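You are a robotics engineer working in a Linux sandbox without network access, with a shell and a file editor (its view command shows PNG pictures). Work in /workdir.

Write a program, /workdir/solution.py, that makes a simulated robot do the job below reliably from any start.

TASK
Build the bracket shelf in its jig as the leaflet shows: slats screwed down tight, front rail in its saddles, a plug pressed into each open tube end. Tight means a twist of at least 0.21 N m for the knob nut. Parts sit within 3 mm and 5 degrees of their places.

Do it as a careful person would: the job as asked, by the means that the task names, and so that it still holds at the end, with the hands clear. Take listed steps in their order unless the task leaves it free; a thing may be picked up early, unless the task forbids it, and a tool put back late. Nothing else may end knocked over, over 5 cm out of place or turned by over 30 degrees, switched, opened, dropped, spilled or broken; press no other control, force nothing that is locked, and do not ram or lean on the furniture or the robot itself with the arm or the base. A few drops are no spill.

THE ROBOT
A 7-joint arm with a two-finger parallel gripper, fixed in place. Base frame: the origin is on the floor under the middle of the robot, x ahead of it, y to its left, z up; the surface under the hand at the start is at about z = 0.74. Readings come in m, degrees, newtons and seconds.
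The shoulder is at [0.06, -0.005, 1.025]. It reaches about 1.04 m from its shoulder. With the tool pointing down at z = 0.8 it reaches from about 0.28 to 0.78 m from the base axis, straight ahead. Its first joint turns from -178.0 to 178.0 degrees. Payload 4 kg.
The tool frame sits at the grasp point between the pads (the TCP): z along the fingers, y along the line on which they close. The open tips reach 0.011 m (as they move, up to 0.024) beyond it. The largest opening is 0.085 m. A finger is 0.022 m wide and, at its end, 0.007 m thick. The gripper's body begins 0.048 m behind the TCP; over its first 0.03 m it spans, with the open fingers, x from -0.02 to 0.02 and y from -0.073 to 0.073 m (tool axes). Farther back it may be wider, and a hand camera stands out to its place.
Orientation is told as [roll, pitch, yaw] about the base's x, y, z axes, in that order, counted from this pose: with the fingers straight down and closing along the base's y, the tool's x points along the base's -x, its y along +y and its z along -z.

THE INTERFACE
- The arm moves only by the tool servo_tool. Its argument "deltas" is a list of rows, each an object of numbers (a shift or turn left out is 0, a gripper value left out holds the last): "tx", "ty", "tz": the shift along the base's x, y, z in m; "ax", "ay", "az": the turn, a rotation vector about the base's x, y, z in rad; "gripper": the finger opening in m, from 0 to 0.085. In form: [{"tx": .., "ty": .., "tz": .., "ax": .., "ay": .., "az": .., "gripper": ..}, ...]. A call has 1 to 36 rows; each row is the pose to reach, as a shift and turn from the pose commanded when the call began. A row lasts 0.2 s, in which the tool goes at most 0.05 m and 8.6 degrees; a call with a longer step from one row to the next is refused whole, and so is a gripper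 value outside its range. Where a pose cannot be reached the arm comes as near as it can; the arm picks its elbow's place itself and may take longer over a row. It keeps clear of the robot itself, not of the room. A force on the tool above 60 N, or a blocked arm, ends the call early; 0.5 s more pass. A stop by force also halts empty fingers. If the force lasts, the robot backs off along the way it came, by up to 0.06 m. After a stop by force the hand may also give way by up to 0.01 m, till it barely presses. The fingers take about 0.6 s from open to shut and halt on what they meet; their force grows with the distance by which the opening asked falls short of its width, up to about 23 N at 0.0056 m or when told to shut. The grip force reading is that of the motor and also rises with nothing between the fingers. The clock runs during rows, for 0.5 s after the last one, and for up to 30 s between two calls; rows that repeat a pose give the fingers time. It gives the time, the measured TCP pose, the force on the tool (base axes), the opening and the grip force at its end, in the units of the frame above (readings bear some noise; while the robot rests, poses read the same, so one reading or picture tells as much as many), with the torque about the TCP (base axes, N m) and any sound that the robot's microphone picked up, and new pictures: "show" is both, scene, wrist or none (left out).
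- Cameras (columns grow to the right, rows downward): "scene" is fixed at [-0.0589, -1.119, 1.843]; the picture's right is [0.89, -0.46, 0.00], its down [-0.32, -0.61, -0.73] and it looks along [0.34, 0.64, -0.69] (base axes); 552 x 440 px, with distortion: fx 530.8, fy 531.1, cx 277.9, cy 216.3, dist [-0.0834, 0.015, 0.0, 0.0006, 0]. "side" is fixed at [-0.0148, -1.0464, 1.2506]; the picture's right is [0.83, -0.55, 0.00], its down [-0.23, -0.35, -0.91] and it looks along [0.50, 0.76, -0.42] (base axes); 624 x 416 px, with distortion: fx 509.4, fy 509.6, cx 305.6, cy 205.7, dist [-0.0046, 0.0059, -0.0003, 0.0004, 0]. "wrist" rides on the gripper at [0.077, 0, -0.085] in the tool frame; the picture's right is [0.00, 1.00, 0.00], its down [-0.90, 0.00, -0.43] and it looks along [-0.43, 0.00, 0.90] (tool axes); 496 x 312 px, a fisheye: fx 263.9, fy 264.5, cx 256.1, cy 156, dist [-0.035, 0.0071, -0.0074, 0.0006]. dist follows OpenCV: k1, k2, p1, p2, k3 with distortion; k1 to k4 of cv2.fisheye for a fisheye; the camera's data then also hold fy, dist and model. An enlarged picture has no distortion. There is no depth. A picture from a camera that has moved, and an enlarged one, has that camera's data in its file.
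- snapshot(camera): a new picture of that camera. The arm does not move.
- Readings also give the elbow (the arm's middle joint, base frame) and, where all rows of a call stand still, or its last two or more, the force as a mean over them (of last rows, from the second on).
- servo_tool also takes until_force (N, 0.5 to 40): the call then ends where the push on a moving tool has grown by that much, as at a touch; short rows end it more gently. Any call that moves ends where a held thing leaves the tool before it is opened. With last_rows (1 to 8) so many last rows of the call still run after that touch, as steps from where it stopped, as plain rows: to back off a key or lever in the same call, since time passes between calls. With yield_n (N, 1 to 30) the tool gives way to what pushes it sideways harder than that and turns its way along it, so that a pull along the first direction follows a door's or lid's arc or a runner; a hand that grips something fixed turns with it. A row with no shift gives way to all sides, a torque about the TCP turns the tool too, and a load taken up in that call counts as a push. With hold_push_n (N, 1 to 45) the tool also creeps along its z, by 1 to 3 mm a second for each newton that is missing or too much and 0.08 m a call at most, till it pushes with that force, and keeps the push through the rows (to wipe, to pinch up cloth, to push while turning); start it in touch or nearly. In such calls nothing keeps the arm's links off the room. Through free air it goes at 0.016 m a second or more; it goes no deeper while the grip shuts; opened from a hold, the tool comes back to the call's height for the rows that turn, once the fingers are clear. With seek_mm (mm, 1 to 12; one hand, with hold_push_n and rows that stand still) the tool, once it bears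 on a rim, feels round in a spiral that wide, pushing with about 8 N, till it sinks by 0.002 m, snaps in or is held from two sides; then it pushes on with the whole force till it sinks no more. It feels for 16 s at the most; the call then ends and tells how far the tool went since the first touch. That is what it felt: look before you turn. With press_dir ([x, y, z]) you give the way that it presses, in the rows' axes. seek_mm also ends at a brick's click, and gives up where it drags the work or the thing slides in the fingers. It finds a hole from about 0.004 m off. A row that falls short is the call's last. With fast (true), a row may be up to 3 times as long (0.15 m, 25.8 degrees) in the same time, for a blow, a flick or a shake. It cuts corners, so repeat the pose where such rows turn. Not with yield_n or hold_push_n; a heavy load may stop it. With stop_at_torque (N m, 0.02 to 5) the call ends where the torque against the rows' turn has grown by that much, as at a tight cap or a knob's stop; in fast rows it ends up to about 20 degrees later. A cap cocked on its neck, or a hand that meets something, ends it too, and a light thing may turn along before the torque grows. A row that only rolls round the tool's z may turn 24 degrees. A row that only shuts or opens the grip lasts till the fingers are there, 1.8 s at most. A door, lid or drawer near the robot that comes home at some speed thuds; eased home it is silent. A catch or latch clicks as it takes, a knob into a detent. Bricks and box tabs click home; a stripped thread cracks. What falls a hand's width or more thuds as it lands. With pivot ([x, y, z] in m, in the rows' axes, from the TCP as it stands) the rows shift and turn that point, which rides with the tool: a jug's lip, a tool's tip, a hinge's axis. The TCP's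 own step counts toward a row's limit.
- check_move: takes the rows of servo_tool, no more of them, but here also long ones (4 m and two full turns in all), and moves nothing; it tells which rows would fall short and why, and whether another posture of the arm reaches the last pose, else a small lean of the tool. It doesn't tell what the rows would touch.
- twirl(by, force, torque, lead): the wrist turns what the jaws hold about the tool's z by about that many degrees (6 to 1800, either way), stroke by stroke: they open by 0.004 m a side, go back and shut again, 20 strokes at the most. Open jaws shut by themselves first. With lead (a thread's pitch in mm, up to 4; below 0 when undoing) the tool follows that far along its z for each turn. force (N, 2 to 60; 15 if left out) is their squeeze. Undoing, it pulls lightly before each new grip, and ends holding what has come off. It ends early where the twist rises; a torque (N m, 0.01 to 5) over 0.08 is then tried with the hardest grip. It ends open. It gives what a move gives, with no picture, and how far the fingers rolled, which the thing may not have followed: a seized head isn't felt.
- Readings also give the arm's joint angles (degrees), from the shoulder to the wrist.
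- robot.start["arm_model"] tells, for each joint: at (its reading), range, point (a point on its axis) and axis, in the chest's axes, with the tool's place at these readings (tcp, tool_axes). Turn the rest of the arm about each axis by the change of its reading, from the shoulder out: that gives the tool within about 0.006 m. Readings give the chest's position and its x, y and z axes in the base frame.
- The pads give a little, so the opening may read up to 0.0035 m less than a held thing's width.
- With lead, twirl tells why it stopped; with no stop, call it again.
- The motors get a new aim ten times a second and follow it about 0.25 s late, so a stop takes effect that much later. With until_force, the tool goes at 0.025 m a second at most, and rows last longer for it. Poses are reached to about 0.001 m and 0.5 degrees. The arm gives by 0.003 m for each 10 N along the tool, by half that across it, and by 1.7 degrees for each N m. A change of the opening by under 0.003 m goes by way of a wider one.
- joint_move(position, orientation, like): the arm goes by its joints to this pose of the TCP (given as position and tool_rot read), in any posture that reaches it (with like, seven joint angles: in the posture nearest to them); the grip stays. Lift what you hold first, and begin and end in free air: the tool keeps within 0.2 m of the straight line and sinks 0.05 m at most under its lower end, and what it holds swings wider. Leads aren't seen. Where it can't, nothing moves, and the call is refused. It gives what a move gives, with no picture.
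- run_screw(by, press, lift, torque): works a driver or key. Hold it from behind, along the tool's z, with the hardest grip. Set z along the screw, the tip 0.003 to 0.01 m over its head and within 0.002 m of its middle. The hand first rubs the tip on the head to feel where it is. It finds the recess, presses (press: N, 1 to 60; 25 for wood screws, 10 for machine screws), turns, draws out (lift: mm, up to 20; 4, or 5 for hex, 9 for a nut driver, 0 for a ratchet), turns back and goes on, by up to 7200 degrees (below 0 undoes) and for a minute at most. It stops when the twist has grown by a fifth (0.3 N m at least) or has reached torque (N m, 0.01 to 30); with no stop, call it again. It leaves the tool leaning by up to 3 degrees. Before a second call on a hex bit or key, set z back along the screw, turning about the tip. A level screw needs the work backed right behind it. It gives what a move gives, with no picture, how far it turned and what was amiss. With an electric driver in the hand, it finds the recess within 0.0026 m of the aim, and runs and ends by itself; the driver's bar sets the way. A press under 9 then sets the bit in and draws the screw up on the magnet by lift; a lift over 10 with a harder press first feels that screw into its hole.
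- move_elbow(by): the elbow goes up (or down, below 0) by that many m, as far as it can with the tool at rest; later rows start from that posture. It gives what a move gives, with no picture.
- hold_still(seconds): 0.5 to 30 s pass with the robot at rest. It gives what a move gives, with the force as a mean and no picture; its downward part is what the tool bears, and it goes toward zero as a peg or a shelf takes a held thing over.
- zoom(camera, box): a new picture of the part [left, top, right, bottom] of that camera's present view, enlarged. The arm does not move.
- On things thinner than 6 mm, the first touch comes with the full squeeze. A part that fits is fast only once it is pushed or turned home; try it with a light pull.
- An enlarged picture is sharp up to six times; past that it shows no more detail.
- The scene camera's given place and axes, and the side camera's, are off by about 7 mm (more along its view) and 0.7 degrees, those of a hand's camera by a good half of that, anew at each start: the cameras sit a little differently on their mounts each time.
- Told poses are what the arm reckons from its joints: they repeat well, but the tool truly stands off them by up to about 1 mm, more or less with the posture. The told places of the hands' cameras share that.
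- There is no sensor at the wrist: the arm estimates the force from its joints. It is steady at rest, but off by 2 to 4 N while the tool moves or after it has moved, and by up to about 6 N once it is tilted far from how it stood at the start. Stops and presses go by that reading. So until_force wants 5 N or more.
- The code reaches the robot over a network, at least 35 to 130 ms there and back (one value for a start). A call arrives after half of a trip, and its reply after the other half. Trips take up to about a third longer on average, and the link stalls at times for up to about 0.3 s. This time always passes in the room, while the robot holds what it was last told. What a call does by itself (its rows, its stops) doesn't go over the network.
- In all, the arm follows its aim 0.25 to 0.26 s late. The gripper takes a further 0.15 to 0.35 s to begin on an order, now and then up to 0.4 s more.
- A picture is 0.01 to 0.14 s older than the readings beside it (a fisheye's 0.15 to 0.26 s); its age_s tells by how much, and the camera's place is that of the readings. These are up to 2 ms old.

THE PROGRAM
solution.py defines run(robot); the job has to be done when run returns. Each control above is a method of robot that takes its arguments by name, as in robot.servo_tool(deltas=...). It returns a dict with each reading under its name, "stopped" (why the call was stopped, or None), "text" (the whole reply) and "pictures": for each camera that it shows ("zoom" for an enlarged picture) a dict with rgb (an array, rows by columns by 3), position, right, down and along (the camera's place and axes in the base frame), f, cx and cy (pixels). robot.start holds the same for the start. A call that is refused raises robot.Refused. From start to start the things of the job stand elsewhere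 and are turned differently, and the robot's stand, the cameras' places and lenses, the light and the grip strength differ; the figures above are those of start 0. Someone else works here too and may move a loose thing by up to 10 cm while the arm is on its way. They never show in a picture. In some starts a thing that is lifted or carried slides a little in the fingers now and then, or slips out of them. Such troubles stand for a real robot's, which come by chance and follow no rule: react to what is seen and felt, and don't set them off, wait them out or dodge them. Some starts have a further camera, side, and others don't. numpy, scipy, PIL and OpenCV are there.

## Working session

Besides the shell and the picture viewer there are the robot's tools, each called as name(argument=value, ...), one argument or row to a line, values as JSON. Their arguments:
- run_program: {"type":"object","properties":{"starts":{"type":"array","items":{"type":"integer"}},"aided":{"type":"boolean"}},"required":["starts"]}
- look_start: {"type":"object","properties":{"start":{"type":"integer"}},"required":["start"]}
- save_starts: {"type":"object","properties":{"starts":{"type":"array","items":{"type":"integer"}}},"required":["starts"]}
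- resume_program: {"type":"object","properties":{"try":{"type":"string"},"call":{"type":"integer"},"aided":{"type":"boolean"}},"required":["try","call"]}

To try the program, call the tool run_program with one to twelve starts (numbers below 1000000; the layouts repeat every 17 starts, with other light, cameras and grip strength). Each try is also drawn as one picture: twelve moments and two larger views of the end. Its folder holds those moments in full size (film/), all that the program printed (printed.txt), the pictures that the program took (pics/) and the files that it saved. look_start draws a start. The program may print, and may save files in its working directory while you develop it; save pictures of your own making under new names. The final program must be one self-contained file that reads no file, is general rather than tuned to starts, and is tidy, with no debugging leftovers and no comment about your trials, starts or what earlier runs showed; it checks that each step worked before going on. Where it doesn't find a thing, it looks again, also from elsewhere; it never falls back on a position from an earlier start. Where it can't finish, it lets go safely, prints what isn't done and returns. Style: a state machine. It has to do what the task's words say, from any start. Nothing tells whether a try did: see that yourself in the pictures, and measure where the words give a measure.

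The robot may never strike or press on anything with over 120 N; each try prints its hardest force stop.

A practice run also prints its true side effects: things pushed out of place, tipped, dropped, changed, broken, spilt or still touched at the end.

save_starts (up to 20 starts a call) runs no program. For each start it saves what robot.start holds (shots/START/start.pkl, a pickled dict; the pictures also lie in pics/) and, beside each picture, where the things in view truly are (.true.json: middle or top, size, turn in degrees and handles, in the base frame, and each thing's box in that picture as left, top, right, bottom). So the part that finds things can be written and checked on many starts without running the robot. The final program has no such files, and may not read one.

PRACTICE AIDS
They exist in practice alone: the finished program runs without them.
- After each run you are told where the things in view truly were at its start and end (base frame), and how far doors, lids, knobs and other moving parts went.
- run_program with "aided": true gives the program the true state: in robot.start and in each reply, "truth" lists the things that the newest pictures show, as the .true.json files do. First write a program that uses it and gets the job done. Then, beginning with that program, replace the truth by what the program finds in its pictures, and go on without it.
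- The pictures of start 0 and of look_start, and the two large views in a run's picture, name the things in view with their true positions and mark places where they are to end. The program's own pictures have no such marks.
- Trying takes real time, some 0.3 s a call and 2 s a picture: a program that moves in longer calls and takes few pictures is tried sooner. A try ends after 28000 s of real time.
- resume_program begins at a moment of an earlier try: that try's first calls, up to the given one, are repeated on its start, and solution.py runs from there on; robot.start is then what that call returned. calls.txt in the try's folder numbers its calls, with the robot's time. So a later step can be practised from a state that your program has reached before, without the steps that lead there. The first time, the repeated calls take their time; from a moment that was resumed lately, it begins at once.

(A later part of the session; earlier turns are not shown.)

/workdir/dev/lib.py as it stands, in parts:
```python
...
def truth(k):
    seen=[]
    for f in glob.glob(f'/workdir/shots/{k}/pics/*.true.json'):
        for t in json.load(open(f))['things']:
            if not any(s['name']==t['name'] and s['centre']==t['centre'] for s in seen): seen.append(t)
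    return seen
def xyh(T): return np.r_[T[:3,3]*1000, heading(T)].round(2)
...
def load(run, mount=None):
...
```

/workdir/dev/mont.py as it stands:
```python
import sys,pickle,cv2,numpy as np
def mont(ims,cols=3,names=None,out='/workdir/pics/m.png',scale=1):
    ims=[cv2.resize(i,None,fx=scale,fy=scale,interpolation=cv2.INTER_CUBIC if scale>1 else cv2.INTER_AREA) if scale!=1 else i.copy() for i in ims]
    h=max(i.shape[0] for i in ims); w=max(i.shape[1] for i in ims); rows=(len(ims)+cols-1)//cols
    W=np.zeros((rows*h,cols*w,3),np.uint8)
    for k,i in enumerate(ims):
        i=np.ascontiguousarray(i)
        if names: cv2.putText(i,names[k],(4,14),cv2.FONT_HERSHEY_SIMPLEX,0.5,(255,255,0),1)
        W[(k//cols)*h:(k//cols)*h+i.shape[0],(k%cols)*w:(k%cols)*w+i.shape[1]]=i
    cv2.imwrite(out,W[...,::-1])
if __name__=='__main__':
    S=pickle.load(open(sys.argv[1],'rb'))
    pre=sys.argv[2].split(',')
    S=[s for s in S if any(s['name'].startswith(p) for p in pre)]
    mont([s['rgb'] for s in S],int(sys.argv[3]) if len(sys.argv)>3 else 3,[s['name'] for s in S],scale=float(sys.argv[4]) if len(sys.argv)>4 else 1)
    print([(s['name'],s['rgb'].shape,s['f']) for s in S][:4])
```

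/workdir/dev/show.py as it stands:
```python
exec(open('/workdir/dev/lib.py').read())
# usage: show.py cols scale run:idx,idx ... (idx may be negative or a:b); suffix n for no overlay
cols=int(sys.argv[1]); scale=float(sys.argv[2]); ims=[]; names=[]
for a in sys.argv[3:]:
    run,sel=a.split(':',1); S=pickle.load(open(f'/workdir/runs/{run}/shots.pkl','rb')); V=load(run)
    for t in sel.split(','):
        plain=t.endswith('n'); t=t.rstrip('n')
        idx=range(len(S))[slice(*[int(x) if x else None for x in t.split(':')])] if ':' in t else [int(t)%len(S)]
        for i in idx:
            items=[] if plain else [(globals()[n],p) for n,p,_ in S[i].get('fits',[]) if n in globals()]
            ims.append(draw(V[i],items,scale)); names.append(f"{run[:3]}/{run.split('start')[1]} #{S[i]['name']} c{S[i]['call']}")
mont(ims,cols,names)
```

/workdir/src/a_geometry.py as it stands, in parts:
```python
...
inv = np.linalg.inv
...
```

View /workdir/start0/pics/000_scene.png

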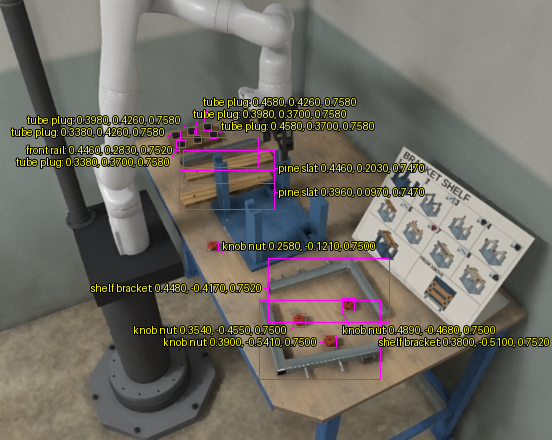

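```bash
cd /workdir; grep -n "def free_spots" -A16 old/src_2/f_bench.py; grep -n "def look_at" -A10 old/src_2/f_bench.py; grep -n "def refine" -A16 old/src_2/f_bench.py; python3 - <<'E'
exec(open('/workdir/dev/lib.py').read())
print(truth(3)[:4])
J=pickle.load(open('/workdir/dev/jigs_true.pkl','rb')); print(type(J), len(J)); 
for k in range(17): print(k, xyh(J[k]), (inv(J[k])@[0.06,0,1.025,1])[:3].round(3))
print({t['name'] for t in truth(3)})
E
```

```text
96:    def free_spots(self, room):
97-        """Places on the bench top with that much room about them, the nearest to the hand first."""
98-        x0, x1, y0, y1 = BENCH_AREA
99-        grid = np.mgrid[x0 + room:x1 - room:0.025, y0 + room:y1 - room:0.025, 0.01:0.02:1].reshape(3, -1).T
100-        points = apply(self.jig.place, grid)
101-        free = self.planner.gaps(points[:, None], room, self.things(self.top)) > 0
102-        nearness = norm(points[free] - self.arm.tool[:3, 3], axis=1)
103-        return [self.jig.place @ shift(x, y) for x, y, _ in grid[free][np.argsort(nearness)]]
104-
105-    def look_at(self, target, distance, yaws, leans, points=None):
106-        """A view of a place from the handiest of some directions, or None if none can be reached."""
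107-        tools = [viewpoint(target, distance, yaw, lean) for yaw in yaws for lean in leans]
108-        gaps = self.planner.hand_gap(tools, self.arm.balls(), self.things())
109-        costs = [self.cost([tool]) if gap > 0.02 else np.inf for tool, gap in zip(tools, gaps)]
110-        if not np.isfinite(min(costs)):
111-            return None
112-        self.go([tools[np.argmin(costs)]])
105:    def look_at(self, target, distance, yaws, leans, points=None):
106-        """A view of a place from the handiest of some directions, or None if none can be reached."""
107-        tools = [viewpoint(target, distance, yaw, lean) for yaw in yaws for lean in leans]
108-        gaps = self.planner.hand_gap(tools, self.arm.balls(), self.things())
109-        costs = [self.cost([tool]) if gap > 0.02 else np.inf for tool, gap in zip(tools, gaps)]
110-        if not np.isfinite(min(costs)):
111-            return None
112-        self.go([tools[np.argmin(costs)]])
113-        return self.arm.look(points)
114-
115-    def tour(self):
176:    def refine(self, part, views, doubt=3.0):
177-        """Corrects the place of a part that is at rest; gives the agreement."""
178-        views = sorted(views, key=lambda view: norm(view.camera[:3, 3] - part.middle))[:3]
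179-        spin = 30 if part.kind is KNOBS else 4
180-        on_bench = part.corners[:, 2].max() < self.jig.place[2, 3] + 0.04
181-        tilt, tone = (0, part.kind.tone) if on_bench else (2, np.zeros(3))
182-        place, agreement, _ = fit(views, part.shape, part.place, (doubt, doubt, 0.7, tilt, tilt, spin), (2 * doubt, doubt, 2, 1.2, 1),
183-                                  tone, self.standing(part), axes=pose(part.middle, self.jig.place[:3, :3]))
184-        if agreement > 0.45:
185-            part.place = place
186-        return agreement
187-
188-    def find_parts(self, views, kinds=KINDS, area=BENCH_AREA):
189-        """Adds the parts that lie in an area and are not yet known."""
190-        plan = Plan(views, self.jig.place, area, 0.02, 0.003, self.standing())
191-        for kind in kinds:
192-            found = [pair for rest, turns in kind.rests
[{'name': 'shelf bracket', 'centre': [0.242, -0.547, 0.752], 'size': [0.025, 0.25, 0.228], 'yaw': 134.0, 'tilt': 90, 'foot_top_z': [0.74, 0.765], 'box': [-19, 20, 56, 123]}, {'name': 'shelf bracket', 'centre': [0.105, -0.592, 0.752], 'size': [0.025, 0.25, 0.228], 'yaw': 28.0, 'tilt': 90, 'foot_top_z': [0.74, 0.765], 'box': [-16, -61, 67, 54]}, {'name': 'pine slat', 'centre': [0.577, -0.14, 0.747], 'size': [0.3, 0.055, 0.015], 'yaw': -48.0, 'tilt': 0, 'foot_top_z': [0.74, 0.755], 'box': [120, 125, 217, 221]}, {'name': 'pine slat', 'centre': [0.65, -0.09, 0.747], 'size': [0.3, 0.055, 0.015], 'yaw': -47.0, 'tilt': 0, 'foot_top_z': [0.74, 0.755], 'box': [164, 159, 242, 239]}]
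<class 'dict'> 17Traceback (most recent call last):
  File "<stdin>", line 4, in <module>
  File "<string>", line 15, in xyh
TypeError: tuple indices must be integers or slices, not tuple
```

```bash
cd /workdir; grep -h "fit \(BRACKET\|SLAT\|KNOB\|PLUG\|RAIL\)" runs/036_start*/log.txt runs/037_start*/log.txt | awk '{print $2, $NF}' | sort | awk '{a[$1]=a[$1]" "$2} END{for(k in a) print k, a[k]}'; ls runs | tail -12; cat dev/y2.py | head -40
```

```text
SLAT  0.13 0.14 0.87 0.87 0.89 0.89 0.89 0.9 0.9 0.9 0.91 0.91 0.91 0.91 0.92 0.92 0.93 0.93 0.94 0.94 0.95 0.95 0.96 0.96 0.96 0.97 0.98 0.98 0.98 0.98 0.98 0.99 0.99 0.99 1.0 1.0 1.0 1.0 1.0 1.0 1.0 1.0 1.0 1.0 1.0
BRACKET  0.24 0.35 0.39 0.39 0.4 0.41 0.43 0.43 0.67 0.7 0.72 0.73 0.74 0.75 0.75 0.75 0.77 0.78 0.79 0.79 0.8 0.86 0.87 0.87 0.88 0.88 0.88 0.88 0.89 0.89 0.89 0.89 0.89 0.89 0.89 0.89 0.89 0.9 0.9 0.91 0.91 0.91 0.91 0.91 0.91 0.91 0.92 0.92 0.92 0.92 0.92 0.92 0.93 0.93 0.93 0.93 0.93 0.93 0.93 0.93 0.93 0.93 0.93 0.93 0.94 0.94 0.94 0.95 0.95 0.95 0.95 0.96 0.97 0.97 0.97 0.98 0.99 0.99 0.99 1.0 1.0 1.0 1.0
RAIL  0.08 0.2 0.21 0.24 0.27 0.65 0.74 0.77 0.78 0.81 0.81 0.82 0.83 0.83 0.86 0.86 0.87 0.87 0.87 0.88 0.88 0.96 0.99 1.0 1.0
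KNOB  0.72 0.8 0.81 0.81 0.84 0.84 0.86 0.86 0.87 0.87 0.88 0.88 0.89 0.9 0.9 0.91
PLUG  0.24 0.25 0.26 0.46 0.48 0.48 0.48 0.49 0.5 0.51 0.52 0.53 0.54 0.54 0.56 0.56 0.58 0.61 0.62 0.63 0.63 0.64 0.64 0.64 0.64 0.65 0.65 0.65 0.65 0.65 0.66 0.66 0.67 0.67 0.67 0.68 0.68 0.68 0.68 0.68 0.69 0.7 0.7 0.73 0.73 0.75 0.75 0.76 0.79 0.79 0.8 0.8 0.83 0.83 0.86 0.87 0.87 0.88 0.88 0.88 0.89 0.91 0.92 0.92 0.93 0.93 0.93 0.94 0.94 0.94 0.94 0.94 0.95 0.95 0.95 0.95 0.98 1.0 1.0 1.0 1.0 1.0
035_start3
035_start4
035_start5
036_start2
036_start3
036_start4
036_start5
037_start10
037_start6
037_start7
037_start8
038_start8

def run(robot):
    job=restore(robot); arm=job.arm; K=arm.planner.kinematics
    q0=arm.joints.copy()
    def go(q):
        tool=K.forward(q)[0][0]
        angles = Rotation.from_matrix((tool @ LEVEL_READING)[:3, :3]).as_euler("xyz", degrees=True)
        try:
            r=robot.joint_move(position=tool[:3,3].tolist(),orientation=angles.tolist(),like=list(map(float,q))); print(np.round(q),'ok',r['joint angles'],r['elbow']); return True
        except robot.Refused as e: print(np.round(q),'refused',str(e)[:40]); return False
    for q1 in (-65.5,-30,0,30,60,-100):
        q=q0.copy(); q[0]=q1; q[1]=-5; q[3]=95; go(q)
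        for q2 in (-12,-18,-24,-32):
            q[1]=q2; q[3]=100
            if not go(q): break
    p=robot.snapshot(camera='scene')
```

```bash
cd /workdir; python3 - <<'E'
exec(open('/workdir/dev/lib.py').read())
J=pickle.load(open('/workdir/dev/jigs_true.pkl','rb')); print(J[0], J[3])
for t in truth(3): print({k:v for k,v in t.items() if k!='box'})
E
python3 dev/show.py 1 1 036_start4:0 >/dev/null 2>&1; python3 - <<'E'
import pickle
exec(open('/workdir/dev/lib.py').read())
S=pickle.load(open('/workdir/runs/036_start4/shots.pkl','rb'))
for i,s in enumerate(S): print(i,s['call'],[n for n,_,_ in s.get('fits',[])][:3], end=' | ')
E
```

```text
(np.float64(0.5195000000000001), np.float64(-0.10200000000000005), 0) (np.float64(0.5069875003188613), np.float64(-0.36869226125185545), -45)
{'name': 'shelf bracket', 'centre': [0.242, -0.547, 0.752], 'size': [0.025, 0.25, 0.228], 'yaw': 134.0, 'tilt': 90, 'foot_top_z': [0.74, 0.765]}
{'name': 'shelf bracket', 'centre': [0.105, -0.592, 0.752], 'size': [0.025, 0.25, 0.228], 'yaw': 28.0, 'tilt': 90, 'foot_top_z': [0.74, 0.765]}
{'name': 'pine slat', 'centre': [0.577, -0.14, 0.747], 'size': [0.3, 0.055, 0.015], 'yaw': -48.0, 'tilt': 0, 'foot_top_z': [0.74, 0.755]}
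{'name': 'pine slat', 'centre': [0.65, -0.09, 0.747], 'size': [0.3, 0.055, 0.015], 'yaw': -47.0, 'tilt': 0, 'foot_top_z': [0.74, 0.755]}
{'name': 'front rail', 'centre': [0.798, -0.07, 0.752], 'size': [0.278, 0.025, 0.025], 'yaw': -47.0, 'tilt': 0, 'foot_top_z': [0.74, 0.765]}
{'name': 'knob nut', 'centre': [0.18, -0.36, 0.75], 'size': [0.03, 0.029, 0.021], 'yaw': -120.0, 'tilt': 0, 'foot_top_z': [0.74, 0.761]}
{'name': 'knob nut', 'centre': [0.161, -0.531, 0.75], 'size': [0.03, 0.029, 0.021], 'yaw': -120.0, 'tilt': 0, 'foot_top_z': [0.74, 0.761]}
{'name': 'knob nut', 'centre': [0.256, -0.261, 0.75], 'size': [0.03, 0.029, 0.021], 'yaw': -88.0, 'tilt': 0, 'foot_top_z': [0.74, 0.761]}
{'name': 'knob nut', 'centre': [0.156, -0.613, 0.75], 'size': [0.03, 0.029, 0.021], 'yaw': -122.0, 'tilt': 0, 'foot_top_z': [0.74, 0.761]}
{'name': 'tube plug', 'centre': [0.752, 0.133, 0.758], 'size': [0.025, 0.025, 0.025], 'yaw': -135.0, 'tilt': 0, 'foot_top_z': [0.746, 0.771]}
{'name': 'tube plug', 'centre': [0.713, 0.093, 0.758], 'size': [0.025, 0.025, 0.025], 'yaw': -135.0, 'tilt': 0, 'foot_top_z': [0.746, 0.771]}
{'name': 'tube plug', 'centre': [0.795, 0.09, 0.758], 'size': [0.025, 0.025, 0.025], 'yaw': -135.0, 'tilt': 0, 'foot_top_z': [0.746, 0.771]}
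{'name': 'tube plug', 'centre': [0.755, 0.051, 0.758], 'size': [0.025, 0.025, 0.025], 'yaw': -135.0, 'tilt': 0, 'foot_top_z': [0.746, 0.771]}
{'name': 'tube plug', 'centre': [0.837, 0.048, 0.758], 'size': [0.025, 0.025, 0.025], 'yaw': -135.0, 'tilt': 0, 'foot_top_z': [0.746, 0.771]}
{'name': 'tube plug', 'centre': [0.798, 0.008, 0.758], 'size': [0.025, 0.025, 0.025], 'yaw': -135.0, 'tilt': 0, 'foot_top_z': [0.746, 0.771]}
0 4 [] | 1 8 [] | 2 11 [] | 3 14 [] | 4 17 [] | 5 20 [] | 6 23 [] | 7 26 [] | 8 30 [] | 9 34 ['BRACKET'] | 10 43 ['BRACKET'] | 11 54 ['BRACKET'] | 12 61 ['BRACKET'] | 13 69 ['BRACKET'] | 14 74 ['BRACKET'] | 15 85 ['BRACKET'] | 16 95 ['BRACKET'] | 17 102 ['BRACKET'] | 18 110 ['BRACKET'] | 19 115 ['PLUG'] | 20 124 ['PLUG', 'BRACKET'] | 21 133 ['PLUG'] | 22 137 ['PLUG'] | 23 145 ['PLUG', 'BRACKET'] | 24 155 ['PLUG'] | 25 162 ['PLUG'] | 26 179 ['PLUG'] | 27 189 ['PLUG', 'BRACKET'] | 28 199 ['PLUG'] | 29 204 ['PLUG'] | 30 222 ['PLUG'] | 31 232 ['PLUG', 'BRACKET'] | 32 241 ['PLUG'] | 33 247 ['SLAT'] | 34 256 ['SLAT'] | 35 258 ['SLAT', 'STUD'] | 36 264 ['SLAT'] | 37 270 ['SLAT'] | 38 279 ['SLAT'] | 39 281 ['SLAT', 'STUD'] | 40 288 ['SLAT'] | 41 294 ['KNOB'] | 42 303 ['KNOB', 'STUD'] | 43 313 ['KNOB'] | 44 318 ['KNOB'] | 45 327 ['KNOB', 'STUD'] | 46 337 ['KNOB'] | 47 342 ['KNOB'] | 48 350 ['KNOB', 'STUD'] | 49 361 ['KNOB'] | 50 363 [] | 
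```

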